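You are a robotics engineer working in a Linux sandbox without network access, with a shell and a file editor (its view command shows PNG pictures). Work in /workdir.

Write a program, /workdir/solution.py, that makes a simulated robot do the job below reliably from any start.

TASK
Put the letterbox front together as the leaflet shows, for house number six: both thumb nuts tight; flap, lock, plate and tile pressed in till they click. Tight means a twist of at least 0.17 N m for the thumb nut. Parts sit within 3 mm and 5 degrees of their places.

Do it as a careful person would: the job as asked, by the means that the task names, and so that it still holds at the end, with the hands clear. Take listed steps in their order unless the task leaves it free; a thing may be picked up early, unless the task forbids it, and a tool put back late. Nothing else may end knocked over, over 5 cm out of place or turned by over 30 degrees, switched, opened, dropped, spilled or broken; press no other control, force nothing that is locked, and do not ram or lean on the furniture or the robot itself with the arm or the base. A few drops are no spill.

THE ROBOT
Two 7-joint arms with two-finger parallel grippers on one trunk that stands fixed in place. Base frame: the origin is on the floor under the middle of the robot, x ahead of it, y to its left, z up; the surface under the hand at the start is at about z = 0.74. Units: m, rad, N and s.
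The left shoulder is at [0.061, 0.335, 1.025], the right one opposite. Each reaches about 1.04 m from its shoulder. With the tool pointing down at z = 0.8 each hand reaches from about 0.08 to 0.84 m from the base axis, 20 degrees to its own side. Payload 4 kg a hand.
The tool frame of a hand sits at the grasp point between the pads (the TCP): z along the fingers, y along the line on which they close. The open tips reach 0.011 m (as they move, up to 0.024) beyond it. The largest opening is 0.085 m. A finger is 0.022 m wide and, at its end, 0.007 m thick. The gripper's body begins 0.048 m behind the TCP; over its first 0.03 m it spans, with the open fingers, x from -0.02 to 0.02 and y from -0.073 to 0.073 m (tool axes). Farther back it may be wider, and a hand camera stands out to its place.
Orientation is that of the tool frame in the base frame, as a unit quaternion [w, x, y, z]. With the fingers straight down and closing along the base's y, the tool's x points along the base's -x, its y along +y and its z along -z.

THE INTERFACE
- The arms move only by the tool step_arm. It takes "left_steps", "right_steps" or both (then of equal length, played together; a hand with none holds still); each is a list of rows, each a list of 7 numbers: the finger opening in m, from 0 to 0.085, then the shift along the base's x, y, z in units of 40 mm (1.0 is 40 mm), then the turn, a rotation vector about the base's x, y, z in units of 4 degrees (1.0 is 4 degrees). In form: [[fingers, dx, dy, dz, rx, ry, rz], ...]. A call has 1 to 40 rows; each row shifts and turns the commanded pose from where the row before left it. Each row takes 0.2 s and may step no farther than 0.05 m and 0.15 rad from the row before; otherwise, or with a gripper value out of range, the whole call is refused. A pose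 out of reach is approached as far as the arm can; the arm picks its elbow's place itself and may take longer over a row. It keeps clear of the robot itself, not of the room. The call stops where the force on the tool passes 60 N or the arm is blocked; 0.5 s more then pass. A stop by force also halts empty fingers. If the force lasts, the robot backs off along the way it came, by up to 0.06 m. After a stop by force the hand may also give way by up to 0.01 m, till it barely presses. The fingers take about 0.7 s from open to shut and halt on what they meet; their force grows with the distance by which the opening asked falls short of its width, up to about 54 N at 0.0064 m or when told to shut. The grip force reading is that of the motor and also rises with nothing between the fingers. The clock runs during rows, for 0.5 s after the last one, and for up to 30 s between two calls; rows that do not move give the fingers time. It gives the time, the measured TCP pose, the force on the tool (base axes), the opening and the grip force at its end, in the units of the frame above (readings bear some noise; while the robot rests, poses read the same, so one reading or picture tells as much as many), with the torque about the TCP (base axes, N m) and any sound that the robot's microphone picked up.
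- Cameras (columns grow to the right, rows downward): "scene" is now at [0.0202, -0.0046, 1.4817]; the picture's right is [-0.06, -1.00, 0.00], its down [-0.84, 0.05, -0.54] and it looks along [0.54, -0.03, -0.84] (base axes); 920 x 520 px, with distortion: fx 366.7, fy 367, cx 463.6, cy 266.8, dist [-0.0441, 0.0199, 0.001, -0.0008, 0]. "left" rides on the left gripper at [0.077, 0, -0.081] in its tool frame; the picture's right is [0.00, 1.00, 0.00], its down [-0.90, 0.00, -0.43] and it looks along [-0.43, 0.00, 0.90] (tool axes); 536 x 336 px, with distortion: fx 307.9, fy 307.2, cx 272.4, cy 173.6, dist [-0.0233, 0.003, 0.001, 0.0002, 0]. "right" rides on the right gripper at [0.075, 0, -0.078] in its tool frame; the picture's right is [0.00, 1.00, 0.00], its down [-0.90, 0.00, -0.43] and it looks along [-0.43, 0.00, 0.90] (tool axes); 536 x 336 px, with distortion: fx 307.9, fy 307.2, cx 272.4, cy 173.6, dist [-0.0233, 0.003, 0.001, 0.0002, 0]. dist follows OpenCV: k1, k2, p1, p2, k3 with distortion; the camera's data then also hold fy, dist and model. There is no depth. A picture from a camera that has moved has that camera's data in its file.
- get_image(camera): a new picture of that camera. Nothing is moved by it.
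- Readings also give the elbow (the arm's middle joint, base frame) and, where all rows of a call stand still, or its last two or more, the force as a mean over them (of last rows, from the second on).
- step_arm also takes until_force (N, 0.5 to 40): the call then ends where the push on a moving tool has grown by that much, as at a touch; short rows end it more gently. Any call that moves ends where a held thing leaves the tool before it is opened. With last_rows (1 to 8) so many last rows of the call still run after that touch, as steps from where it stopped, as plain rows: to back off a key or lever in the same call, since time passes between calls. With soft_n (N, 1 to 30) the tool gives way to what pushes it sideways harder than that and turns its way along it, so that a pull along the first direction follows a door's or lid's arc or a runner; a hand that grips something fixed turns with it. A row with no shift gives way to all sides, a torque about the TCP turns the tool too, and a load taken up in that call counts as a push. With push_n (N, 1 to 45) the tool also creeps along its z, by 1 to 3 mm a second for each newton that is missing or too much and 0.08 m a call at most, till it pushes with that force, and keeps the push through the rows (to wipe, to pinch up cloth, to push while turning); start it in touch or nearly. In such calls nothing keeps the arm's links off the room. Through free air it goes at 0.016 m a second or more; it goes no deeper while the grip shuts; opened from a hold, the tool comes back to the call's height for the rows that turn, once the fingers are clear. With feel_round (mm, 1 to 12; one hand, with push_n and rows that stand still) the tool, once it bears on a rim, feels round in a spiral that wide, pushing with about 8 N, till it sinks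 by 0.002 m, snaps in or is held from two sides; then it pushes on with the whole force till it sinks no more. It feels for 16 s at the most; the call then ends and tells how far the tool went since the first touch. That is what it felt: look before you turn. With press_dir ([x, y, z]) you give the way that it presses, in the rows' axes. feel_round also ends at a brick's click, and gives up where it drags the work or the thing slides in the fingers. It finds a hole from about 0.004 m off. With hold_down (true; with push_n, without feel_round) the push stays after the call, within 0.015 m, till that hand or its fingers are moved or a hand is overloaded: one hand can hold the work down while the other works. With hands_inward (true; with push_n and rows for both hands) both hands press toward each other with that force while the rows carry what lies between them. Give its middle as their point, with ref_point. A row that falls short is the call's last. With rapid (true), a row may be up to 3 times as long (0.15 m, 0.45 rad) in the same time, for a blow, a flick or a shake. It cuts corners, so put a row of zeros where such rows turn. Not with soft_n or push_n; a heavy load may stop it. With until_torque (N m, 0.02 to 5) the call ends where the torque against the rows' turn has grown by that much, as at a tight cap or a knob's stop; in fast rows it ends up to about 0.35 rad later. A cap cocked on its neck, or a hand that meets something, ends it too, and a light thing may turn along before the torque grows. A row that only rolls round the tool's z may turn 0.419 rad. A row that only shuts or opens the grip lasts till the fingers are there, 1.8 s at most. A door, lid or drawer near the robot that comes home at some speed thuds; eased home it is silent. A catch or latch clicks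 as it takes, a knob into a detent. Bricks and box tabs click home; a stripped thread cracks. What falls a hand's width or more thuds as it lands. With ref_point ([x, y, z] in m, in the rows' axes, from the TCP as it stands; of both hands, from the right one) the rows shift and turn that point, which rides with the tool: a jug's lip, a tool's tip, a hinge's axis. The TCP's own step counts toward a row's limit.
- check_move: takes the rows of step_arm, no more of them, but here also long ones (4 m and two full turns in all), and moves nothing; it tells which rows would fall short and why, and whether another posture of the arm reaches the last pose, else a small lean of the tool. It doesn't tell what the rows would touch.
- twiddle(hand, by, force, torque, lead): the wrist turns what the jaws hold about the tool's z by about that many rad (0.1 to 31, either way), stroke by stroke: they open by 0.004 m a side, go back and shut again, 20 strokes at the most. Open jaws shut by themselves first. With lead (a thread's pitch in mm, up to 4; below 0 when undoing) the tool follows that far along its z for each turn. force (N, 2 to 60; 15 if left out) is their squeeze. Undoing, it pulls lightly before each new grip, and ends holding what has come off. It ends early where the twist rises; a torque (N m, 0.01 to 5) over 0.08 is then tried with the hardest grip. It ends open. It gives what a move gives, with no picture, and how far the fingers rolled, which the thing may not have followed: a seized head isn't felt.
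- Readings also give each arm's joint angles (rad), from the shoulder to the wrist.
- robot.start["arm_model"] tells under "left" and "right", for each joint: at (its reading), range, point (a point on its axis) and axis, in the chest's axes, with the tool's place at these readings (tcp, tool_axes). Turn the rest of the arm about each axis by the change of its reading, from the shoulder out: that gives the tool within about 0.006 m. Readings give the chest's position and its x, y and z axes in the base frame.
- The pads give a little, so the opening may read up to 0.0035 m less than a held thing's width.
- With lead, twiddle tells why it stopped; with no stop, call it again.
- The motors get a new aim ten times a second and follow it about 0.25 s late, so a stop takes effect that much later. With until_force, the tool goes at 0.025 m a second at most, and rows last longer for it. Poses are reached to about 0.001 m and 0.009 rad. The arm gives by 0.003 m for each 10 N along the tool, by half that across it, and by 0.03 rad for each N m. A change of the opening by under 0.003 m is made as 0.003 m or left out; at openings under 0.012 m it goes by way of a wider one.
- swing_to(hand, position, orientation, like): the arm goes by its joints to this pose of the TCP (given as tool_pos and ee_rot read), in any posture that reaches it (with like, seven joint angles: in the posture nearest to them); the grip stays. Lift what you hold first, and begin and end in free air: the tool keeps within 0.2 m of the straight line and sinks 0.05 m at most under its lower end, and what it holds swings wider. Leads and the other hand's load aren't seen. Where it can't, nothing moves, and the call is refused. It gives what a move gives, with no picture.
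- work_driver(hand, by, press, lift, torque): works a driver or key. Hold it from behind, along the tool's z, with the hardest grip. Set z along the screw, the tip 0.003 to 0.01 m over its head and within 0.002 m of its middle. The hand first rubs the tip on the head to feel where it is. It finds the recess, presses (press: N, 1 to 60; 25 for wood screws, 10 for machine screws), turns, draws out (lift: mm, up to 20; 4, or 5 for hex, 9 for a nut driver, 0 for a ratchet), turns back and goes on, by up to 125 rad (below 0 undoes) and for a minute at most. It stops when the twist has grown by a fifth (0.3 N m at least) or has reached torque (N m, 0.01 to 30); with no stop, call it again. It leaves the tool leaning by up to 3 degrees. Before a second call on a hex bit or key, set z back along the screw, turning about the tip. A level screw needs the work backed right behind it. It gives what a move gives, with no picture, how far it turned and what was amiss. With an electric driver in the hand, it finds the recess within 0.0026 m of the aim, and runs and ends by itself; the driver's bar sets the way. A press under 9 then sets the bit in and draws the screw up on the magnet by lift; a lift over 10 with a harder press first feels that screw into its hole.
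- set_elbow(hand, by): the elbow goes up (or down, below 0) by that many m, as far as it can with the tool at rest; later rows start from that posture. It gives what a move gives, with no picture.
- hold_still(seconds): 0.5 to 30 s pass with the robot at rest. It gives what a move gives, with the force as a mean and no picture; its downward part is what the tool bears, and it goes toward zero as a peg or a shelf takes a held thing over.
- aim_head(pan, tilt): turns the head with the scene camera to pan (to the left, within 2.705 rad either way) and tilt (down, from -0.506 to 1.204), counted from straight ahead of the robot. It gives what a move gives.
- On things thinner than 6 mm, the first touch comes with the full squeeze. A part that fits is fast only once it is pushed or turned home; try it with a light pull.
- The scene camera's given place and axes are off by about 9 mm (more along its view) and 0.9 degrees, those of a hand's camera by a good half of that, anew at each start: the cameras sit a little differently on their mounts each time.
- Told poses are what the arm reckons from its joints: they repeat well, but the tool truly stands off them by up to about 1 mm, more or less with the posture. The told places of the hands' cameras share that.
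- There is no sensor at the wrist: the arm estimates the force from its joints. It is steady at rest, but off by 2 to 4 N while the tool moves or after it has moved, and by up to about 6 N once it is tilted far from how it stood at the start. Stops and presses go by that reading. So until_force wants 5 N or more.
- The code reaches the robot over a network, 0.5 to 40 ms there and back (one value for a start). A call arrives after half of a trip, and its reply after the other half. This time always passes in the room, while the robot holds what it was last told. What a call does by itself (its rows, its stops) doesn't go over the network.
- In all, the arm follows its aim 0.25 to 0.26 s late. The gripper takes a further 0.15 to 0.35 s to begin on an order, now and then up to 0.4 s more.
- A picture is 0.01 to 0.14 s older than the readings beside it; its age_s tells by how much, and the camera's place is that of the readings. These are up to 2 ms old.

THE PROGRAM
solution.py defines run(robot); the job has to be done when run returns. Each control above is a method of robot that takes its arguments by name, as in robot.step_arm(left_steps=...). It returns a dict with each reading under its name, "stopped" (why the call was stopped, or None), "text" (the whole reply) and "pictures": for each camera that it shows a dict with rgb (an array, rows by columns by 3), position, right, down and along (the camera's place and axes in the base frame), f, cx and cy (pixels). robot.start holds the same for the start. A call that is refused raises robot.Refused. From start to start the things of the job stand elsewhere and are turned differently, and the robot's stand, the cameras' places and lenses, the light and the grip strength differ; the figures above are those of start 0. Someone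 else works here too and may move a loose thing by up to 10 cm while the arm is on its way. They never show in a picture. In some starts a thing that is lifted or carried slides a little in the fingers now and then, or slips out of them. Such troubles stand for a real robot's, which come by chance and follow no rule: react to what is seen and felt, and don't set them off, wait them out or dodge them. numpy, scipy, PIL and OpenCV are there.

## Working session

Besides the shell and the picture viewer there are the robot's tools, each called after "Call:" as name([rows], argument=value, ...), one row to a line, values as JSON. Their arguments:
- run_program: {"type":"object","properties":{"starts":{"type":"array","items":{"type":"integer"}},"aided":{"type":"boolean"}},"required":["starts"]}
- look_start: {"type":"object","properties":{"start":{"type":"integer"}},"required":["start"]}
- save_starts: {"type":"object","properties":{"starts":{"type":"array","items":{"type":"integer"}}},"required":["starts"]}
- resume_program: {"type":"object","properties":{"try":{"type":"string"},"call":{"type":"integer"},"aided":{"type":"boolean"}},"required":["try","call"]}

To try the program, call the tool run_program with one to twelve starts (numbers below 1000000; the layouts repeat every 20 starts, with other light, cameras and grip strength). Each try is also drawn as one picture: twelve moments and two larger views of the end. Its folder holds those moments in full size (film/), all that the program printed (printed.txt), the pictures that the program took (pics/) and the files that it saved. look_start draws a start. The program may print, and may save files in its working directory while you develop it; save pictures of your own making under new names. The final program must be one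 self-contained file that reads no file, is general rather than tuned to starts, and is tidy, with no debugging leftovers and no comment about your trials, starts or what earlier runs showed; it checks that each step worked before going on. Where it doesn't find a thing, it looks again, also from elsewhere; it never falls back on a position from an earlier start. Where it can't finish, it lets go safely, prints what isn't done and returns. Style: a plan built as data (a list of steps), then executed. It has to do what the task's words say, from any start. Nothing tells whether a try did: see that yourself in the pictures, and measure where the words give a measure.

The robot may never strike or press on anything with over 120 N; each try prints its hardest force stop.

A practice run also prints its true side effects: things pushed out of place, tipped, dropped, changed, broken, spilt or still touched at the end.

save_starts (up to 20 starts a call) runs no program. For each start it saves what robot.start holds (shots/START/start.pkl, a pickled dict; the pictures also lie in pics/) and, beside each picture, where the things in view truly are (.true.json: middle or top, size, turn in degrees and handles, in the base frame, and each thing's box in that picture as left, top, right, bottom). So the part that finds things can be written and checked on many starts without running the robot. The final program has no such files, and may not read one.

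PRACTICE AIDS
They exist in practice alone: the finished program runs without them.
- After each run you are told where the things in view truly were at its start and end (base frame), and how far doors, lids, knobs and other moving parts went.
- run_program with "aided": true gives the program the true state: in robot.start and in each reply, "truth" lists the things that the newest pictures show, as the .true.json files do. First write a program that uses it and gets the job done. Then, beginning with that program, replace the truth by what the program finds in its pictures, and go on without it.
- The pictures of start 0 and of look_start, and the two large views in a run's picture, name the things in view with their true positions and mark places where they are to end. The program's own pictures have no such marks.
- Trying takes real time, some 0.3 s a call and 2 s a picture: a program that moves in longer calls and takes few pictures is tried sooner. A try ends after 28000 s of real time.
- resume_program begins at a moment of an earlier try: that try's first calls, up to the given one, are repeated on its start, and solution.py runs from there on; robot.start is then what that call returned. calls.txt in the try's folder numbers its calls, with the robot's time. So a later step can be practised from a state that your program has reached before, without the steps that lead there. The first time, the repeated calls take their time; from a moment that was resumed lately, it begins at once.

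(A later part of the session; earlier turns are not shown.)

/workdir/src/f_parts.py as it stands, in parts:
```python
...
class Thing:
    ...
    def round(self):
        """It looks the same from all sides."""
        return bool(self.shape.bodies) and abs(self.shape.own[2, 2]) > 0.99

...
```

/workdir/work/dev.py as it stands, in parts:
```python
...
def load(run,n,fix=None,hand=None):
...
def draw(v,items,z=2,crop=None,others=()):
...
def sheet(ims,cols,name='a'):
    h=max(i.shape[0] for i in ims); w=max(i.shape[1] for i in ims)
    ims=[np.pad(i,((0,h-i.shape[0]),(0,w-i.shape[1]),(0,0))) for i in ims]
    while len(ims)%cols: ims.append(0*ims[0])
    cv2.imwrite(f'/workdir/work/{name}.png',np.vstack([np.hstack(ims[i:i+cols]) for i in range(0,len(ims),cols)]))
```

View /workdir/runs/020_start49/film.png

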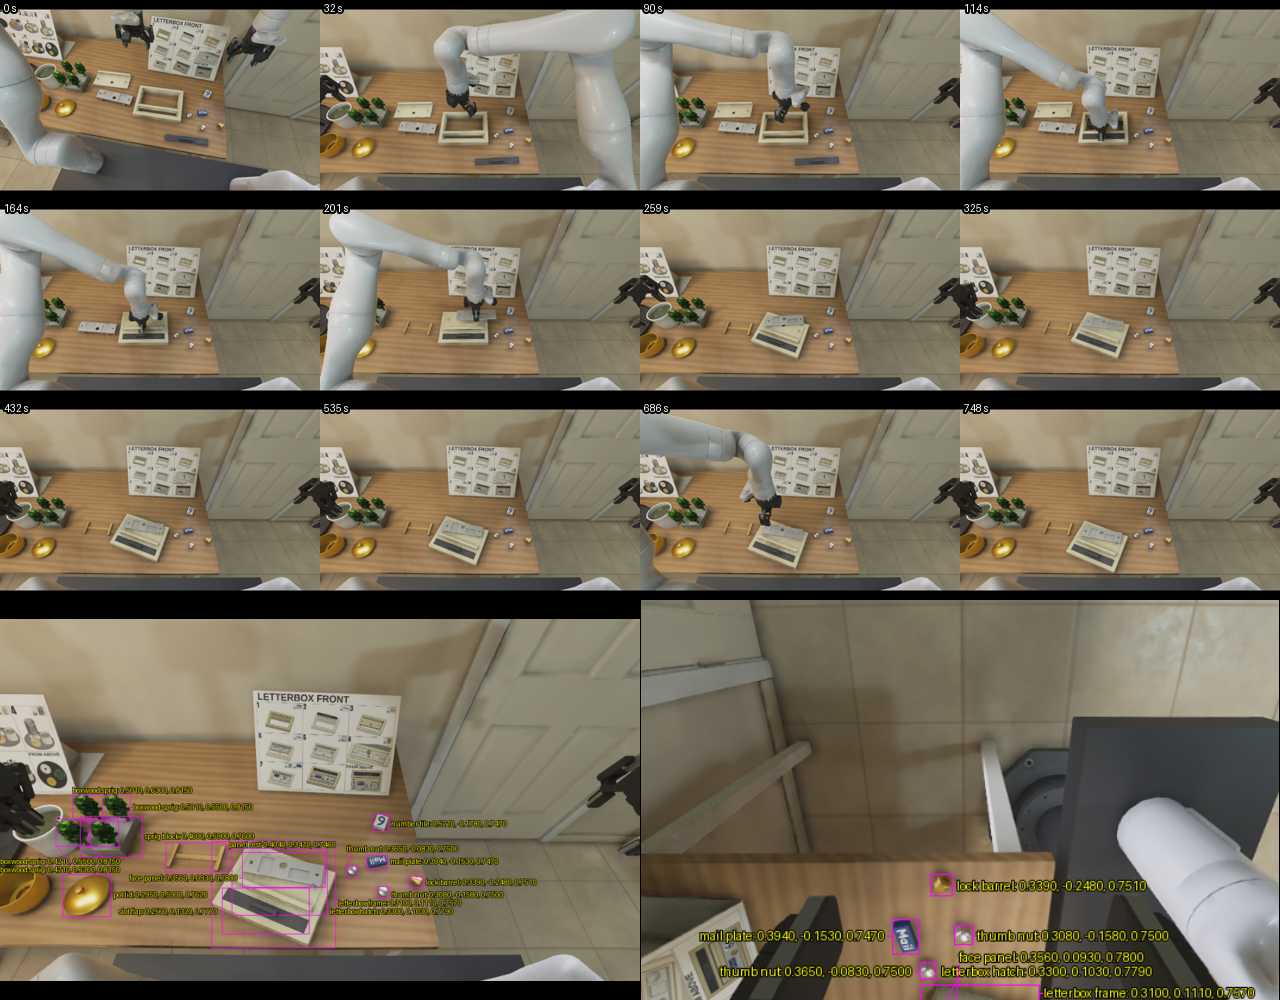

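```bash
cd /workdir && cat work/dev.py | head -60; python3 - <<'E'
import pickle,glob
for n in (104,107,109,119,124,127,130,133,144,147,150,168,171):
    try: d=pickle.load(open(f'runs/020_start49/p{n:03d}.pkl','rb'))
    except Exception as e: continue
    print(n,d['hand'],[(t['name'][:15],[round(v*1000) for v in t.get('middle',t.get('top',[]))],t.get('turn',t.get('turn_deg')),t.get('size') and [round(v*1000) for v in t['size']]) for t in d['truth'] if 'frame' in t['name'] or 'face' in t['name']])
E
grep -n "^  \[11[34]\]" runs/020_start49/log.txt; sed -n '/^114/p;/^113/p' runs/020_start49/calls.txt | cut -c1-400
```

```text
import sys,pickle,glob,os
def note(*a): pass
for f in sorted(glob.glob('/workdir/src/[a-x]_*.py')): exec(compile(open(f).read(),f,'exec'))
np.set_printoptions(suppress=True,precision=2,linewidth=200)
def show(at): return np.r_[at[:3,3],turn_of(inv(flat(yaw=yaw_of(at)))@at)[:2],yaw_of(at)].round(2)
def load(run,n,fix=None,hand=None):
    if isinstance(n,int): n='p%03d'%n
    d=pickle.load(open(glob.glob(f'/workdir/runs/{run}*/{n}.pkl')[0],'rb'))
    if fix is None: fix=d.get('fix')
    v=View(d['pic'],np.eye(4) if fix is None else fix); v.last=d['last']; v.truth=d.get('truth'); v.state=d.get('state')
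    hand=hand or d.get('hand'); v.hand=hand
    if hand in HANDS:
        q=v.last[hand+'_ee_rot']; T=np.eye(4); T[:3,:3]=Rotation.from_quat(q[1:]+q[:1]).as_matrix(); T[:3,3]=np.array(v.last[hand+'_tool_pos'])*1000
        v.tool=T; v.fingers=[(finger_shape(v.last[hand+'_width']*1000),T)]
    return v
def draw(v,items,z=2,crop=None,others=()):
    im=cv2.resize((255*(np.clip(v.rgb[:,:,::-1],0,255)/255.)**.7).astype(np.uint8),None,fx=z,fy=z,interpolation=cv2.INTER_CUBIC)
    for k,(s,at) in enumerate(items):
        s=SHAPES[s] if isinstance(s,str) else s
        P=outline(v,s,at,others)
        for p in v.project(apply(at,P[:,:3])): cv2.circle(im,tuple(int(k) for k in np.round((p+.5)*z-.5)),1,[(0,0,255),(0,255,0),(255,0,0),(0,255,255)][k%4],-1)
    if crop is not None:
        c,r=crop; u=np.round(v.project(np.array(c,float))*z).astype(int); R=int(r*z)
        im=np.pad(im,((R,R),(R,R),(0,0)))[max(u[1],0):max(u[1],0)+2*R,max(u[0],0):max(u[0],0)+2*R]
    return im
def sheet(ims,cols,name='a'):
    h=max(i.shape[0] for i in ims); w=max(i.shape[1] for i in ims)
    ims=[np.pad(i,((0,h-i.shape[0]),(0,w-i.shape[1]),(0,0))) for i in ims]
    while len(ims)%cols: ims.append(0*ims[0])
    cv2.imwrite(f'/workdir/work/{name}.png',np.vstack([np.hstack(ims[i:i+cols]) for i in range(0,len(ims),cols)]))
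104 left [('letterbox frame', [], None, [250, 182, 34]), ('face panel', [], None, [202, 56, 8])]
107 left [('letterbox frame', [], None, [250, 182, 34]), ('face panel', [], None, [202, 56, 8])]
109 left [('letterbox frame', [], None, [250, 182, 34]), ('face panel', [], None, [202, 56, 8])]
119 left [('letterbox frame', [], None, [250, 182, 34]), ('face panel', [], None, [202, 56, 8])]
124 scene [('letterbox frame', [], None, [250, 182, 34]), ('face panel', [], None, [202, 56, 8])]
127 left [('letterbox frame', [], None, [250, 182, 34]), ('face panel', [], None, [202, 56, 8])]
130 left [('letterbox frame', [], None, [250, 182, 34]), ('face panel', [], None, [202, 56, 8])]
133 left [('letterbox frame', [], None, [250, 182, 34]), ('face panel', [], None, [202, 56, 8])]
144 left [('letterbox frame', [], None, [250, 182, 34]), ('face panel', [], None, [202, 56, 8])]
147 left [('letterbox frame', [], None, [250, 182, 34]), ('face panel', [], None, [202, 56, 8])]
150 left [('letterbox frame', [], None, [250, 182, 34]), ('face panel', [], None, [202, 56, 8])]
168 left [('letterbox frame', [], None, [250, 182, 34]), ('face panel', [], None, [202, 56, 8])]
171 left [('letterbox frame', [], None, [250, 182, 34]), ('face panel', [], None, [202, 56, 8])]
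166:  [113] 207.4 step_ l {'until_force': 6} [440.2 88.0 805.5 -0.1 0.6 92.4] F [2.0, -3.4, 0.9] w 56.1 j [-0.0 0.9 -1.0 1.8 1.0 1.0 0.1] ["stopped in row 4 (left hand): the force on the tool changed by as much as was asked; the commanded pose now lies on the row's line"]
168:  [114] 212.0 step_ l {'push_n': 12, 'feel_round': 3, 'press_dir': [0, 0, -1]} [438.2 84.8 795.2 2.1 -0.2 94.1] F [-1.1, -1.5, -0.4] w 56.1 j [-0.0 1.0 -1.0 1.8 0.9 1.0 0.1] ['the left tool went since the first touch: [-0.0024, -0.0032, -0.0104]', 'stopped in row 3 (left hand): it sank and bears again, or is held from two sides; the commanded pose is now the measured one']
113 207.4 s step_arm
114 212.0 s step_arm
```

```bash
cd /workdir && cat > work/tr.py <<'E'
import pickle,glob,sys
run=sys.argv[1]; lo,hi=int(sys.argv[2]),int(sys.argv[3]); keys=sys.argv[4:]
for f in sorted(glob.glob(f'/workdir/runs/{run}/p*.pkl')):
    n=int(f[-7:-4])
    if not lo<=n<=hi: continue
    d=pickle.load(open(f,'rb'))
    if n==lo and 0: print(d['truth'][0])
    out=[]
    for t in d['truth'] or []:
        if any(k in t['name'] for k in keys):
            p=[v for k,v in t.items() if isinstance(v,list) and len(v)==3 and k!='size'][0]
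            out.append((t['name'].split()[-1],[round(v*1000) for v in p],*[v for k,v in t.items() if 'turn' in k or 'tilt' in k or 'yaw' in k]))
    print(n,d['hand'][0],*out)
E
python3 work/tr.py 020_start49 104 175 frame face hatch flap
cat > work/t25.py <<'E'
exec(open('/workdir/work/dev.py').read())
run=sys.argv[1]
sheet([draw(load(run,int(n)),[],z=1.5)[:504,:804] for n in sys.argv[2:]],2)
E
python3 work/t25.py 020_start49 109 119 130 133 147 171
```

```text
104 l ('frame', [407, 86, 757], 91.0, 0) ('hatch', [429, 86, 779], 91.0, 0) ('panel', [404, 340, 756], -93.0, 0) ('flap', [349, 85, 777], -89.0, 0)
107 l ('frame', [407, 86, 757], 91.0, 0) ('hatch', [429, 86, 779], 91.0, 0) ('panel', [444, 21, 828], 92.0, 0) ('flap', [349, 85, 777], -89.0, 0)
109 l ('frame', [407, 86, 757], 91.0, 0) ('hatch', [429, 86, 779], 91.0, 0) ('panel', [441, 89, 804], 92.0, 0) ('flap', [349, 85, 777], -89.0, 0)
119 l ('frame', [371, 100, 757], 71.0, 0) ('hatch', [392, 93, 779], 71.0, 0) ('panel', [438, 84, 780], 94.0, 0) ('flap', [316, 119, 777], -109.0, 0)
124 s ('frame', [371, 100, 757], 71.0, 0) ('hatch', [392, 93, 779], 71.0, 0) ('panel', [438, 84, 780], 94.0, 0) ('flap', [316, 119, 777], -109.0, 0)
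127 l ('frame', [371, 100, 757], 71.0, 0) ('hatch', [392, 93, 779], 71.0, 0) ('panel', [438, 84, 780], 94.0, 0) ('flap', [316, 119, 777], -109.0, 0)
130 l ('frame', [371, 100, 757], 71.0, 0) ('hatch', [392, 93, 779], 71.0, 0) ('panel', [438, 84, 780], 94.0, 0) ('flap', [316, 119, 777], -109.0, 0)
133 l ('frame', [371, 100, 757], 71.0, 0) ('hatch', [392, 93, 779], 71.0, 0) ('panel', [438, 84, 780], 94.0, 0) ('flap', [316, 119, 777], -109.0, 0)
138 s ('frame', [371, 100, 757], 71.0, 0) ('hatch', [392, 93, 779], 71.0, 0) ('panel', [438, 84, 780], 94.0, 0) ('flap', [316, 119, 777], -109.0, 0)
141 l ('frame', [371, 100, 757], 71.0, 0) ('hatch', [392, 93, 779], 71.0, 0) ('panel', [438, 84, 780], 94.0, 0) ('flap', [316, 119, 777], -109.0, 0)
144 l ('frame', [371, 100, 757], 71.0, 0) ('hatch', [392, 93, 779], 71.0, 0) ('panel', [438, 84, 780], 94.0, 0) ('flap', [316, 119, 777], -109.0, 0)
147 l ('frame', [371, 100, 757], 71.0, 0) ('hatch', [392, 93, 779], 71.0, 0) ('panel', [438, 84, 780], 94.0, 0) ('flap', [316, 119, 777], -109.0, 0)
150 l ('frame', [371, 100, 757], 71.0, 0) ('hatch', [392, 93, 779], 71.0, 0) ('panel', [438, 84, 780], 94.0, 0) ('flap', [316, 119, 777], -109.0, 0)
162 s ('frame', [370, 100, 757], 71.0, 0) ('hatch', [391, 92, 779], 71.0, 0) ('panel', [418, 85, 780], 82.0, 0) ('flap', [316, 119, 777], -109.0, 0)
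165 l ('frame', [370, 100, 757], 71.0, 0) ('hatch', [391, 92, 779], 71.0, 0) ('panel', [418, 85, 780], 82.0, 0) ('flap', [316, 119, 777], -109.0, 0)
168 l ('frame', [370, 100, 757], 71.0, 0) ('hatch', [391, 92, 779], 71.0, 0) ('panel', [418, 85, 780], 82.0, 0) ('flap', [316, 119, 777], -109.0, 0)
171 l ('frame', [370, 100, 757], 71.0, 0) ('hatch', [391, 92, 779], 71.0, 0) ('panel', [418, 85, 780], 82.0, 0) ('flap', [316, 119, 777], -109.0, 0)
```

View /workdir/work/a.png

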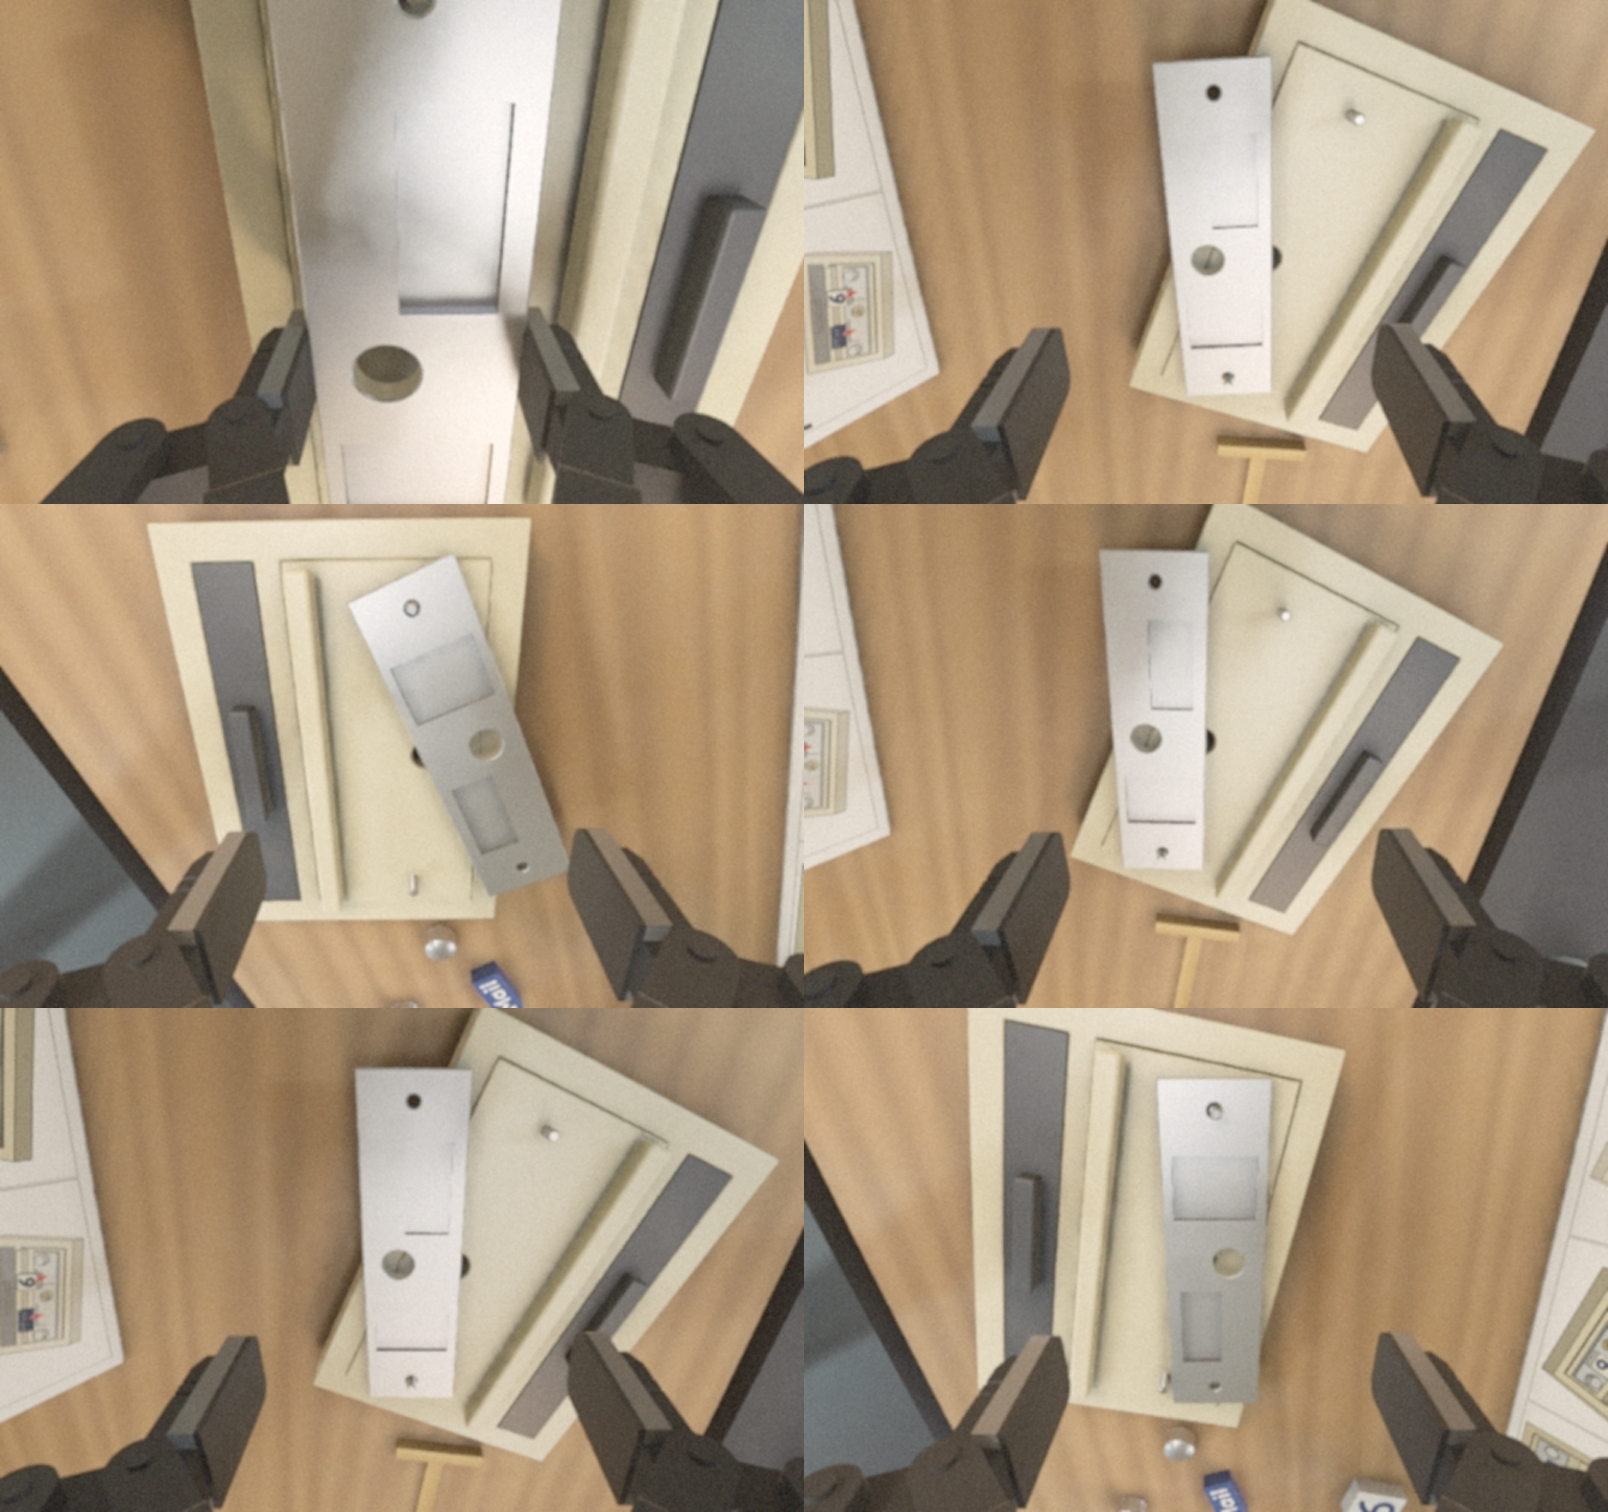

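```bash
cd /workdir && cat > work/lg.sh <<'E'
#!/bin/bash
# lg.sh RUN FROM TO : compact log between calls
awk -v a="$2" -v b="$3" '{ if (match($0,/^  \[[0-9]+\]/)) { n=substr($0,4,RLENGTH-4)+0 } if (n>=a && n<=b) print }' /workdir/runs/$1/log.txt | grep -v "\] picture\|aim_h\|# spot \(nut\|lock\|tile\|plate\)" | sed -E 's/ j \[[^]]*\]//; s/^  //; s/step_ //; s/the force on the tool changed by.*/touch/; s/\{.until_force.: 6\}/UF/' | cut -c1-${4:-170}
E
chmod +x work/lg.sh; work/lg.sh 020_start49 178 190; work/lg.sh 020_start49 213 225; grep -n "def tip_reach" -A6 src/*.py; sed -n '/^def finger_shape/,/^$/p' src/*.py
```

```text
[178] 385.5 l  [447.0 33.5 949.8 0.3 -0.2 119.9] F [1.3, -0.9, -1.2] w 84.7 
# recognise panel 0 [419.2 82.6 777.1 0.2 0.6 82.9] True 1.19 [429.7 63.9 774.7 0.0 0.0 82.7] 2
# chose left 1.36 [(-58, 502, 58)]
[181] 401.5 l  [415.3 47.8 927.3 -0.4 0.1 83.0] F [0.5, -2.4, -1.4] w 84.7 
# recognise panel 0 [416.9 78.9 785.5 14.3 3.0 82.0] True 0.85 [419.2 82.6 777.1 0.2 0.6 82.9] 1
# direct 5.96 True 0
# chose left 7.29 [(-62, 517, 60), (-62, 512, 56), (-69, 575, 53), (-69, 570, 48)]
[184] 413.7 l  [429.1 79.4 832.8 14.7 3.1 82.0] F [1.9, -3.0, 0.9] w 70.0 
# sight panel [423.0 73.1 785.9 10.1 2.9 83.5] [42.6] [42.6] 8
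[186] 414.8 l  [430.6 74.9 828.5 10.0 2.9 83.5] F [-0.5, -1.6, 0.5] w 70.0 
[187] 417.1 l UF [426.6 72.8 805.7 10.1 2.8 83.6] F [0.4, -1.6, 2.5] w 70.0 
[188] 418.0 l  [426.4 73.8 805.8 10.1 3.0 83.5] F [0.7, -2.1, 1.6] w 70.0 
[189] 419.7 l  [427.5 73.1 808.6 9.9 2.7 83.3] F [2.7, -2.4, 6.0] w 0.0 
# FAILED panel the fingers did not close on the panel 
[190] 421.3 l  [427.5 73.0 809.7 9.9 2.7 83.3] F [-0.1, -1.5, 3.4] w 9.9 
[214] 500.4 l  [399.3 49.1 926.5 0.1 -0.1 81.8] F [0.9, -1.9, 1.0] w 85.3 
# recognise panel 0 [402.3 80.3 785.5 14.1 1.1 81.3] True 0.82 [404.7 83.7 777.1 0.1 0.6 81.6] 1
# direct 5.87 True 0
# chose left 7.08 [(-62, 508, 59), (-62, 502, 55), (-72, 553, 50), (-72, 547, 45)]
[217] 513.9 l  [414.3 79.3 832.9 14.0 1.1 81.4] F [1.1, -0.5, 1.8] w 70.4 
# sight panel [408.6 78.0 785.0 14.0 -0.5 81.3] [47.1] [47.1] 8
[219] 515.0 l  [418.7 76.3 826.9 14.2 -0.4 81.1] F [-0.4, -2.7, 2.9] w 70.4 
[220] 517.3 l UF [414.2 76.8 804.9 14.2 -0.4 81.1] F [2.2, -2.9, 3.2] w 70.4 
[221] 518.2 l  [414.2 76.9 805.0 13.7 -0.5 81.7] F [0.5, -2.5, 2.6] w 70.4 
[222] 519.1 l  [413.2 76.9 805.4 14.0 -0.7 81.4] F [0.2, -1.9, 0.2] w 70.4 
[223] 520.0 l  [413.2 77.0 805.6 14.0 -0.7 81.4] F [0.3, -2.1, 0.2] w 70.4 
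[224] 521.8 l  [414.6 77.4 808.2 14.1 -0.5 81.2] F [2.4, -0.7, 4.8] w 0.0 
# FAILED panel the fingers did not close on the panel 
[225] 523.5 l  [414.5 77.7 808.3 14.1 -0.5 81.2] F [1.3, -2.4, -1.3] w 9.9 
src/b_shapes.py:103:def tip_reach(width):
src/b_shapes.py-104-    """How far the finger tips stand beyond the TCP at an opening."""
src/b_shapes.py-105-    return np.sqrt(57.15 ** 2 - (width / 2 - 4.9) ** 2) - 32.9
src/b_shapes.py-106-
src/b_shapes.py-107-
src/b_shapes.py-108-def finger_shape(width):
src/b_shapes.py-109-    tip, inner = tip_reach(width), width / 2
def finger_shape(width):
    tip, inner = tip_reach(width), width / 2
    boxes = []
    for side in (-1, 1):
        boxes += [box(0, side * (inner + 3.7), 24, 9, tip - 40, tip + 1),
                  box(0, side * (inner + 9), 20, 16, tip - 45, tip - 5),
                  box(0, side * (inner + 18), 40, 44, -70, tip - 34)]
    return Shape(edges=[], boxes=boxes)
```

```bash
cd /workdir && cat src/b_shapes.py && sed -n '/^LYING\|^ASKEW\|^FREE/p' src/c_vision.py && sed -n '/^def refine/,/^def calibrate/p' src/c_vision.py
```

```text
# ---------------------------------------------------------------- the shapes of the parts

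def line(start, end, step=4.0):
    """Points along an edge, each with the edge's direction."""
    start, end = np.array(start, float), np.array(end, float)
    length = norm(end - start)
    along = np.linspace(1.5, length - 1.5, max(2, int(length / step)))
    way = (end - start) / length
    return np.hstack([start + along[:, None] * way, np.tile(way, (len(along), 1))])


def rect(x, y, length, width, z, step=4.0):
    corners = [(x + i * length / 2, y + j * width / 2, z) for i, j in ((-1, -1), (1, -1), (1, 1), (-1, 1))]
    return [line(corners[i - 1], corners[i], step) for i in range(4)]


def ring(x, y, across, z, count=24):
    angle = np.arange(count) * 2 * np.pi / count
    cos, sin, nil = np.cos(angle), np.sin(angle), np.zeros(count)
    return [np.c_[x + across / 2 * cos, y + across / 2 * sin, z + nil, -sin, cos, nil]]


def box(x, y, length, width, low, high):
    return [(x - length / 2, y - width / 2, low), (x + length / 2, y + width / 2, high)]


def turned(*profile):
    """Points all over a convex body that is round about z; `profile` lists diameters with their heights."""
    return np.vstack([ring(0, 0, across, z, 48)[0][:, :3] for across, z in profile])


def block_edges(length, width, height, step):
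    uprights = [line((i * length / 2, j * width / 2, 0), (i * length / 2, j * width / 2, height), step)
                for i in (-1, 1) for j in (-1, 1)]
    return rect(0, 0, length, width, height, step) + rect(0, 0, length, width, 0, step) + uprights


@dataclass(eq=False)
class Shape:
    """A thing in its own frame: x along it, y up the leaflet's picture, z = 0 at its underside."""
    edges: list = field(default_factory=list)
    bodies: list = field(default_factory=list)  # convex bodies that show only their outline
    boxes: list = field(default_factory=list)
    posts: list = field(default_factory=list)   # upright cylinders: x, y, diameter, low, high
    faint: list = field(default_factory=list)   # edges that only disturb their neighbours
    own: np.ndarray = field(default_factory=flat)   # how that frame stands on the ground, if the thing is not upright


def cloud(shape, step=8.0):
    """Points all through a shape."""
    boxes = shape.boxes + [box(x, y, across, across, low, high) for x, y, across, low, high in shape.posts]
    grids = [np.stack(np.meshgrid(*(np.linspace(a, b, int((b - a) / step) + 2) for a, b in zip(low, high))), -1)
             for low, high in boxes]
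    return apply(shape.own, np.vstack([grid.reshape(-1, 3) for grid in grids] + [body[::4] for body in shape.bodies]))


def turned_over(shape, turn):
    """A shape as it lies on the ground when it is turned so far from upright."""
    points = cloud(replace(shape, own=pose(turn=turn)))
    low, high = points.min(0), points.max(0)
    return replace(shape, own=pose(-np.r_[(low + high)[:2] / 2, low[2]], turn))


STUDS = [(-86, -12, 5, 8, 26), (86, -12, 5, 8, 26)]
SHAPES = {
    "frame": Shape(
        edges=rect(0, 0, 250, 182, 34) + rect(0, -22, 215.6, 103.6, 34) + rect(0, 58, 215.6, 31.6, 34),
        faint=rect(0, 0, 250, 182, 0) + rect(0, -22, 215.6, 103.6, 26) + rect(0, 58, 215.6, 31.6, 26)
        + rect(0, -22, 200, 88, 26) + rect(0, 58, 200, 16, 26),
        boxes=[box(0, -82.4, 250, 17.2, 0, 34), box(0, 36, 250, 12.4, 0, 34), box(0, 82.4, 250, 17.2, 0, 34),
               box(-116.4, 0, 17.2, 182, 0, 34), box(116.4, 0, 17.2, 182, 0, 34)]),
    "flap": Shape(
        edges=rect(0, 0, 214, 30, 7, 3) + rect(0, 0, 68.5, 12, 21, 2),
        faint=rect(0, 0, 214, 30, 0) + rect(0, 0, 70, 12, 7),
        boxes=[box(0, 0, 214, 30, 0, 7), box(0, 0, 68.5, 12, 7, 21)]),
    "hatch": Shape(
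        edges=rect(0, 0, 214.6, 102.4, 8.7, 3) + ring(3, -20, 17, 8.7),
        faint=rect(0, 0, 214, 102, 0) + rect(0, 42, 208, 12, 23),
        boxes=[box(0, 0, 214, 102, 0, 8.7), box(0, 42, 208, 12, 8, 23)],
        posts=STUDS),
    "panel": Shape(
        edges=rect(0, 0, 201.4, 55.4, 8) + ring(3, -8, 18.7, 8) + ring(-86, 0, 7.2, 8, 12) + ring(86, 0, 7.2, 8, 12)
        + rect(-41, 8, 50.8, 24.8, 8, 3) + rect(46, 0, 34.8, 44.8, 8, 3),
        faint=rect(0, 0, 202, 56, 0),
        boxes=[box(0, 0, 201.4, 55.4, 0, 8)]),
    "rest": Shape(boxes=[box(-66, 0, 12, 72, 0, 12), box(0, 0, 120, 12, 0, 12), box(66, 0, 12, 72, 0, 12)]),
    "nut": Shape(bodies=[turned((24.3, 17.5), (21, 18.7), (12, 20))], posts=[(0, 0, 24, 0, 17)]),
    "lock": Shape(bodies=[turned((22.5, 16.5), (22.5, 27.3), (21.5, 28.5), (19, 29)),
                          turned((11, 0), (14.5, 0.8), (16, 2.5), (16, 16.5))]),
    "plate": Shape(edges=block_edges(50, 24, 15, 2), boxes=[box(0, 0, 50, 24, 0, 15)]),
    "tile": Shape(edges=block_edges(34, 44, 15, 2), boxes=[box(0, 0, 34, 44, 0, 15)]),
}
LIES = {kind: [shape] for kind, shape in SHAPES.items()}    # the ways in which a thing can lie, the usual one first
LIES["lock"] = [turned_over(SHAPES["lock"], (0, angle, 0)) for angle in (-77, 0, 180)]
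LIES["nut"] += [turned_over(Shape(bodies=[turned((24.3, 0), (24.3, 17.5), (21, 18.7), (12, 20))]), (0, 90, 0)),
                turned_over(Shape(bodies=[turned((24.3, 0), (24.3, 0.5))], posts=[(0, 0, 24, 1, 20)]), (0, 180, 0))]
for block in ("plate", "tile"):
    LIES[block] += [turned_over(SHAPES[block], turn) for turn in ((90, 0, 0), (0, 90, 0), (0, 180, 0))]


def tip_reach(width):
    """How far the finger tips stand beyond the TCP at an opening."""
    return np.sqrt(57.15 ** 2 - (width / 2 - 4.9) ** 2) - 32.9


def finger_shape(width):
    tip, inner = tip_reach(width), width / 2
    boxes = []
    for side in (-1, 1):
        boxes += [box(0, side * (inner + 3.7), 24, 9, tip - 40, tip + 1),
                  box(0, side * (inner + 9), 20, 16, tip - 45, tip - 5),
                  box(0, side * (inner + 18), 40, 44, -70, tip - 34)]
    return Shape(edges=[], boxes=boxes)
FREE = (4, 4, 4, 1, 1, 2)
LYING = (3, 3, 0.3, 0.05, 0.05, 3)
ASKEW = (3, 3, 3, 5, 5, 3)
def refine(view, shape, at, spread, others=(), reaches=(4, 3, 2, 2)):
    """A shape's pose near `at` and the share of its edges that fit; `spread` is per shift and turn, in its own axes."""
    points = outline(view, shape, at, others)
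    if len(points) < 10:
        return at, 0.0
    local = inv(view.camera) @ at
    values, (share,) = adjust([(view, points)], lambda v: [local @ pose(v[:3], v[3:])], spread, reaches)
    return at @ pose(values[:3], values[3:]), share


def locate(view, shape, at, spread, radius, turn=0.0, heights=(0,), others=()):
    """As refine, but for a shape that may lie `radius` and `turn` away from `at`."""
    points = outline(view, shape, at, others)
    if len(points) < 10:
        return at, 0.0
    trials = [at] + distinct(search(view, points, at, radius, turn, heights), points[:, :3], 4)
    return max((refine(view, shape, trial, spread, others) for trial in trials),
               key=lambda result: result[1] - 0.03 * apart(result[0], at)[0] / radius)


FREE = (4, 4, 4, 1, 1, 2)
LYING = (3, 3, 0.3, 0.05, 0.05, 3)
ASKEW = (3, 3, 3, 5, 5, 3)


def calibrate(views, shape, seen_at):
```

```bash
cd /workdir && work/lg.sh 020_start55 157 164; python3 work/tr.py 020_start55 150 170 frame; work/lg.sh 020_start55 231 238;  python3 work/tr.py 020_start55 225 245 frame; echo; work/lg.sh 020_start50 178 183;  python3 work/tr.py 020_start50 170 190 frame; echo;  grep -n "^  \[4\(6[6-9]\|7[0-2]\)\]" runs/020_start56/log.txt | cut -c1-250; grep -n "passed\|60 N" runs/020_start59/log.txt | cut -c1-250
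```

```text
[157] 285.0 l  [266.6 -150.0 765.6 -0.1 -0.1 119.6] F [0.4, 1.8, 0.7] w 24.8 
# gripped nut [267.0 -149.6 740.0 -0.0 0.0 0.0] 0.75 offset [0.7 1.1 0.4 0.1 0.1 0.4]
[159] 286.1 l  [266.0 -149.4 795.0 -0.1 -0.1 119.6] F [-0.5, 1.1, 0.2] w 24.8 
[160] 289.5 l  [348.7 113.9 851.6 -0.0 -0.4 148.2] F [-0.5, 0.3, -0.6] w 24.8 
# base panel [346.2 29.4 775.0 -0.0 -0.0 -91.6] 0.42
[162] 291.6 l  [348.2 114.8 826.6 0.1 0.4 148.2] F [0.0, 0.3, -0.4] w 24.8 
# base panel [346.2 29.6 775.0 -0.0 -0.0 -91.8] 0.37
# FAILED left nut the frame is not where it was 
[164] 292.4 l  [348.2 114.7 826.5 0.1 0.4 148.2] F [0.0, 0.3, -0.4] w 24.8 
152 l ('frame', [379, 27, 757], -93.0, 0)
158 l ('frame', [379, 27, 757], -93.0, 0)
161 l ('frame', [379, 27, 757], -93.0, 0)
163 l ('frame', [379, 27, 757], -93.0, 0)
[231] 689.8 twidd r {'by': 20.0, 'force': 20, 'torque': 0.28, 'lead': 1.0} [334.5 -63.5 809.4 0.7 -0.2 6.8] F [-0.3, -0.6, 0.0] w 37.2 ['fingers rolled: 12.566', 'strokes
# twiddled ['fingers rolled: 12.566'] 26.40
[232] 754.0 twidd r {'by': 20.0, 'force': 20, 'torque': 0.28, 'lead': 1.0} [334.3 -64.4 808.5 -0.5 0.3 -167.2] F [0.2, 0.1, -1.2] w 36.0 ['fingers rolled: 10.088', 'strok
# twiddled ['fingers rolled: 10.088', 'stopped: the twist at the wrist rose to the torque asked for'] 25.50
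[233] 754.7 r  [334.3 -64.4 808.4 -0.5 0.3 -167.2] F [0.2, 0.1, -1.2] w 36.0 
[234] 756.0 r  [334.4 -64.3 853.5 -0.5 0.3 -167.2] F [-0.6, 0.0, -2.1] w 36.0 
# chose right 1.17 [(-44, 455, 50)]
[236] 759.1 r  [374.7 -56.9 893.5 -0.5 -0.1 178.1] F [0.4, -1.9, -1.5] w 85.2 
# base panel [341.6 31.2 775.0 -0.0 0.0 -91.5] 0.31
# FAILED right nut the frame is not where it was 
[238] 759.9 r  [374.6 -56.8 893.4 -0.5 -0.1 178.1] F [0.5, -1.9, -1.6] w 85.2 
226 r ('frame', [379, 28, 757], -93.0, 0)
237 r ('frame', [372, 22, 757], -91.0, 0)
242 s ('frame', [372, 22, 757], -91.0, 0)
245 l ('frame', [372, 22, 757], -91.0, 0)

[178] 672.0 r  [430.8 -125.7 812.7 -0.6 -0.3 62.1] F [-0.2, -1.1, -0.1] w 36.7 
[179] 673.3 r  [430.4 -125.7 858.0 -0.7 -0.4 62.1] F [-1.0, 0.5, 0.0] w 36.7 
# chose right 1.34 [(-90, 470, 51)]
[181] 677.2 r  [453.4 -145.1 893.1 -0.2 0.1 116.0] F [0.0, 0.6, -0.7] w 85.3 
# base panel [440.1 -29.0 775.0 -0.0 0.0 -94.0] 0.31
# FAILED right nut the frame is not where it was 
[183] 678.1 r  [453.4 -145.1 893.0 -0.2 0.1 116.0] F [0.1, 0.6, -0.7] w 85.3 
170 r ('frame', [477, -30, 757], -94.0, 0)
182 r ('frame', [468, -41, 757], -92.0, 0)
187 s ('frame', [468, -41, 757], -92.0, 0)
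190 r ('frame', [468, -41, 757], -92.0, 0)

664:  [466] 1193.8 step_ r  [579.9 28.8 810.9 -0.2 0.8 178.1] F [-1.3, 5.7, 17.7] w 24.0 j [0.4 1.0 -0.5 1.1 0.5 1.2 -0.9] 
665:  [467] 1194.7 step_ r  [580.1 28.8 810.7 -0.2 0.8 177.9] F [-2.5, 4.6, 22.0] w 24.0 j [0.4 1.0 -0.5 1.1 0.5 1.2 -0.9] 
666:  [468] 1195.6 step_ r  [580.5 28.9 809.7 -0.2 0.7 177.9] F [-1.5, 4.3, 23.1] w 24.0 j [0.4 1.0 -0.5 1.0 0.5 1.2 -0.9] ['heard: snap']
668:  [469] 1196.5 step_ r  [580.3 28.7 809.7 -0.2 0.6 177.9] F [3.9, 8.4, 6.0] w 24.0 j [0.4 1.0 -0.5 1.1 0.5 1.2 -0.9] 
669:  [470] 1198.0 step_ r  [580.3 28.8 809.7 -0.1 0.6 177.9] F [1.2, 0.4, -2.0] w 31.6 j [0.4 1.0 -0.5 1.1 0.5 1.2 -0.9] 
670:  [471] 1199.3 step_ r  [578.0 21.2 847.2 0.5 0.1 177.5] F [0.1, -1.0, -1.0] w 31.6 j [0.4 1.0 -0.5 1.0 0.5 1.2 -0.9] 
672:  [472] 1200.4 step_ r  [578.0 21.2 847.3 0.5 0.1 177.5] F [0.2, -0.9, -1.0] w 41.6 j [0.4 1.0 -0.5 1.0 0.5 1.2 -0.9] 
76:  [47] 109.4 step_ l {'push_n': 12, 'feel_round': 3, 'press_dir': [0, 0, -1]} [449.5 132.6 806.8 0.2 0.1 92.9] F [-0.4, 0.3, 0.0] w 12.1 j [-0.2 1.0 -1.1 1.8 1.0 1.0 0.2] ['stopped in row 3 (left hand): the force on the tool passed its limit at 60
```

```bash
cd /workdir && work/lg.sh 020_start59 38 61 330; python3 work/tr.py 020_start59 30 70 frame flap; cat > work/t26.py <<'E'
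exec(open('/workdir/work/dev.py').read())
run=sys.argv[1]
ims=[]
for n in sys.argv[2:]:
    v=load(run,int(n)); s=v.state
    items=[(k,s['frame']@at) for k,at in s['fitted'].values() if k=='panel']
    ims.append(draw(v,items,z=1.5)[:504,:804])
sheet(ims,2)
E
python3 work/t26.py 020_start55 161 163
```

```text
# gripped flap [233.9 94.6 740.2 0.0 0.0 97.5] 0.89 offset [0.2 0.8 0.7 0.1 0.0 -0.1]
[39] 99.5 l  [233.8 94.6 801.8 -0.2 0.1 97.7] F [1.3, 0.3, -1.1] w 12.1 
[40] 102.7 l  [456.6 67.9 856.7 -0.4 0.2 93.4] F [0.2, 1.5, -1.1] w 12.1 
# held flap [-0.6 -0.0 -0.2 -0.0 0.1 -0.1] 0.92
# base frame [395.4 131.2 740.2 0.0 -0.0 -87.0] 1.00
[42] 105.2 l  [452.7 133.1 814.9 0.1 -0.1 92.9] F [0.3, 1.8, -3.1] w 12.1 
# held flap [0.0 -0.1 -0.1 0.0 0.1 -0.1] 0.92
[44] 106.2 l  [453.7 134.2 813.3 0.1 -0.1 92.9] F [-0.8, 2.1, -2.1] w 12.1 
[45] 107.1 l  [452.9 133.8 812.5 -0.4 -0.1 92.9] F [-0.1, 2.5, -2.7] w 12.1 
[46] 108.5 l UF [453.0 133.9 805.7 -0.4 -0.1 92.9] F [2.0, 2.3, -2.2] w 12.1 ["stopped in row 4 (left hand): touch
# landed 7.72 [-0.3 -0.1 7.7 -0.2 -0.1 179.8]
[47] 109.4 l {'push_n': 12, 'feel_round': 3, 'press_dir': [0, 0, -1]} [449.5 132.6 806.8 0.2 0.1 92.9] F [-0.4, 0.3, 0.0] w 12.1 ['stopped in row 3 (left hand): the force on the tool passed its limit at 60 N (the readings are from after the stop); the commanded']
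# felt 8.81 [0.9 -4.0 8.8 0.4 0.1 179.8]
[48] 110.3 l  [450.0 132.7 806.4 0.2 0.1 93.0] F [-2.3, 1.0, 7.1] w 12.1 
[49] 111.2 l  [450.0 132.7 806.3 0.0 0.2 92.9] F [-3.5, 2.1, 13.9] w 12.1 
[50] 112.1 l  [449.9 132.7 806.3 0.0 0.2 92.9] F [-4.3, 3.0, 18.6] w 12.1 
[51] 113.0 l  [450.0 132.7 806.3 0.0 0.2 92.9] F [-5.9, 4.3, 25.7] w 12.1 
[52] 113.9 l  [450.0 132.7 806.3 0.0 0.2 92.9] F [-6.6, 5.1, 29.6] w 12.1 
[53] 114.8 l  [450.0 132.7 806.3 0.0 0.2 92.9] F [-7.3, 5.7, 35.4] w 12.1 
[54] 115.7 l  [450.0 132.7 806.3 0.0 0.2 92.9] F [-8.5, 7.1, 40.7] w 12.1 
[55] 116.6 l  [450.0 132.6 806.3 -0.1 0.1 92.9] F [-9.4, 8.0, 46.8] w 12.1 
[56] 117.5 l  [450.0 132.6 806.3 -0.1 0.1 92.9] F [-10.2, 8.6, 51.2] w 12.1 
# pushed 0.00 [-10.2 8.6 51.2] -0.50 0
[57] 118.5 l  [449.1 132.8 806.3 0.3 -0.0 92.9] F [-0.7, 0.2, 1.9] w 12.1 
[58] 119.3 l  [449.4 132.6 821.1 0.3 0.1 93.0] F [-1.5, 1.8, -0.5] w 12.1 
[59] 121.7 l  [456.6 68.3 857.2 -0.1 0.2 92.9] F [-1.3, 2.9, 0.7] w 12.1 
# held flap [-0.1 -0.0 0.2 0.0 -0.0 -0.1] 0.90
# base frame [399.9 129.5 740.0 0.0 0.0 -87.5] 0.34
# FAILED flap the frame is not where it was 
[61] 122.5 l  [456.6 68.3 857.2 -0.1 0.2 92.9] F [-1.3, 3.0, 0.7] w 12.1 
30 l ('frame', [395, 131, 757], -87.0, 0) ('flap', [235, 94, 750], -82.0, 0)
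33 l ('frame', [395, 131, 757], -87.0, 0) ('flap', [235, 94, 750], -82.0, 0)
38 l ('frame', [395, 131, 757], -87.0, 0) ('flap', [234, 93, 750], -82.0, 0)
41 l ('frame', [395, 131, 757], -87.0, 0) ('flap', [457, 67, 835], -87.0, 0)
43 l ('frame', [395, 131, 757], -87.0, 0) ('flap', [453, 132, 793], -87.0, 0)
60 l ('frame', [367, 125, 757], -95.0, 0) ('flap', [457, 67, 835], -87.0, 0)
```

View /workdir/work/a.png

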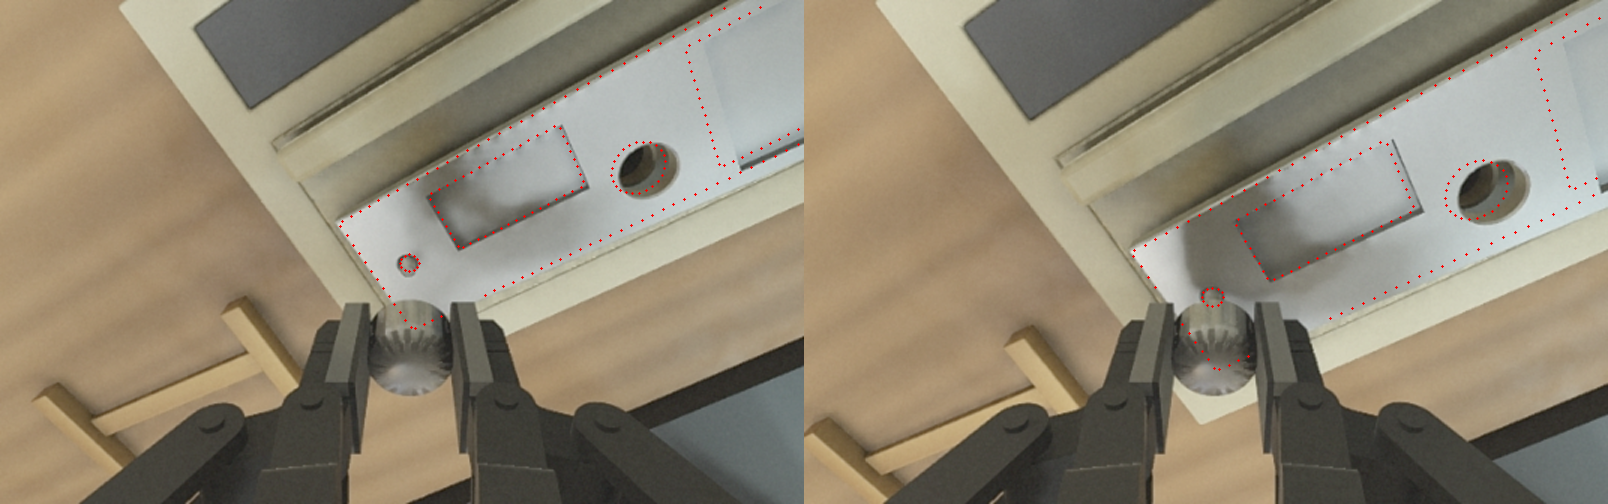

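```bash
cd /workdir && python3 work/tr.py 020_start55 125 200 face | tr '\n' ';'; echo; work/lg.sh 020_start55 128 146; for s in 44 50 52 53 54 56 57 59; do echo == $s; grep "^# \(landed\|felt\|confirm panel\|STEP left\|STEP panel\)" runs/020_start$s/log.txt | sed -n '/STEP panel/,/STEP left/p' | grep -v STEP; done
```

```text
126 r ('panel', [332, 282, 756], -96.0, 0);129 r ('panel', [349, 94, 829], -92.0, 0);131 r ('panel', [346, 30, 803], -92.0, 0);140 r ('panel', [347, 29, 789], -92.0, 5);144 s ('panel', [347, 29, 789], -92.0, 5);147 r ('panel', [347, 29, 789], -92.0, 5);152 l ('panel', [347, 29, 789], -92.0, 5);158 l ('panel', [347, 29, 789], -92.0, 5);161 l ('panel', [347, 29, 789], -92.0, 5);163 l ('panel', [347, 29, 789], -92.0, 5);174 s ('panel', [347, 29, 789], -92.0, 5);177 l ('panel', [347, 29, 789], -92.0, 5);180 l ('panel', [347, 29, 789], -92.0, 5);183 l ('panel', [347, 29, 789], -92.0, 5);186 l ('panel', [347, 29, 789], -92.0, 5);191 l ('panel', [347, 29, 789], -92.0, 5);194 l ('panel', [347, 29, 789], -92.0, 5);196 l ('panel', [347, 29, 789], -92.0, 5);
[128] 236.7 r  [348.2 93.8 837.5 0.1 -0.2 -91.9] F [-0.7, -1.6, -3.3] w 56.0 
# held panel [0.0 0.0 -0.0 0.0 -0.1 0.0] 0.69
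# base frame [379.8 27.4 740.2 -0.0 0.0 -91.8] 1.00
[130] 239.2 r  [345.5 29.3 812.1 0.2 -0.3 -91.9] F [-0.2, -1.3, -2.2] w 56.0 
# held panel [-0.2 -0.0 0.4 -0.0 0.3 0.2] 0.72
[132] 240.2 r  [345.5 29.3 811.5 0.2 -0.3 -91.9] F [0.3, -1.9, -2.8] w 56.0 
[133] 241.1 r  [345.8 29.4 809.7 0.1 -0.2 -91.9] F [-1.1, -1.8, -2.5] w 56.0 
[134] 242.4 r UF [345.9 29.9 804.5 0.1 -0.4 -91.9] F [-0.5, -1.0, -1.2] w 56.0 ["stopped in row 4 (right hand): touch
# landed 17.57 [-0.6 0.3 17.6 -0.2 -0.0 0.1]
[135] 247.9 r {'push_n': 12, 'feel_round': 3, 'press_dir': [0, 0, -1]} [346.7 29.0 797.3 -0.4 -4.0 -91.4] F [-2.0, -1.1, -2.9] w 56.0 ['the right tool went since the firs
# felt 10.40 [1.1 1.1 10.4 -0.6 -3.6 0.6]
[136] 249.4 r  [346.6 29.2 797.5 -0.4 -4.0 -91.4] F [-1.4, -1.2, -1.1] w 64.4 
[137] 250.7 r  [346.6 29.8 842.2 -0.4 -4.0 -91.4] F [-0.7, -1.0, 0.1] w 64.4 
# chose right 1.34 [(34, 534, 61)]
[139] 253.3 r  [346.3 64.0 924.9 0.2 0.1 -91.5] F [-0.5, -1.5, 0.9] w 85.2 
# base frame [379.1 27.5 739.9 -0.0 -0.0 -91.9] 0.95
# confirm panel [1.0 1.6 0.0 -0.0 0.0 0.1] 0.49 4.29 0.80 0.64
# STEP left nut
[141] 260.0 r  [300.3 -481.0 1079.7 -0.4 -0.2 89.7] F [0.1, 0.1, -0.6] w 85.2 
[142] 261.6 swing r  [299.7 -479.8 1079.9 0.1 -0.2 90.2] F [-0.6, -1.0, 0.3] w 85.2 
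# chose right 1.43 [(-65, 324, 35)]
[146] 266.5 r  [295.0 -168.6 865.0 -0.1 0.1 149.7] F [-1.0, 0.1, -0.3] w 85.2 
== 44
# landed 17.33 [-0.1 0.5 17.3 0.0 -0.0 0.0]
# felt 8.34 [1.5 -1.5 8.3 -0.1 1.5 0.0]
# confirm panel [0.5 -1.1 0.1 0.0 0.0 0.0] 0.90 1.32 0.46 0.95
== 50
# landed 9.17 [-0.5 0.1 9.2 -0.2 -0.0 0.1]
# confirm panel [-0.6 1.1 0.1 0.0 0.0 -0.2] 0.89 1.51 0.27 0.90
== 52
# landed 14.88 [-1.1 0.4 14.9 0.3 0.3 0.4]
# felt 8.78 [-1.4 3.7 8.8 0.0 -0.2 -1.8]
# confirm panel [1.5 1.8 0.1 0.0 -0.0 -0.2] 0.90 2.20 0.35 0.92
== 53
# landed 7.58 [0.2 0.5 7.6 0.0 0.0 -0.0]
# confirm panel [1.0 0.3 0.3 0.0 -0.0 0.1] 0.94 1.42 0.15 0.83
== 54
# landed 8.41 [0.2 -0.3 8.4 0.2 0.1 0.2]
# confirm panel [-1.2 -0.6 0.2 0.0 0.0 -0.3] 0.92 1.40 0.44 0.94
== 56
# landed 16.84 [-0.3 -0.2 16.8 0.1 -0.1 -0.2]
# felt 9.95 [-1.1 0.6 9.9 -0.2 -2.0 -0.6]
# confirm panel [4.0 0.3 0.1 0.0 -0.0 0.2] 0.44 8.20 2.29 0.95
# confirm panel [0.1 2.3 0.1 0.0 0.0 0.8] 0.51 8.23 1.32 0.77
# landed 1.22 [-0.2 0.5 1.2 -0.0 -0.0 -0.0]
# confirm panel [1.1 0.3 -0.0 0.0 -0.0 0.0] 0.83 0.97 0.50 0.95
== 57
# landed 8.43 [-0.1 -0.2 8.4 -0.2 0.2 -0.1]
# confirm panel [1.3 0.9 0.2 -0.0 -0.0 -0.0] 0.96 1.51 0.24 0.91
== 59
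# landed 8.94 [-0.3 0.1 8.9 -0.1 -0.1 -0.1]
# confirm panel [-1.0 0.6 0.2 0.0 0.0 0.1] 0.89 1.31 0.16 0.95
```

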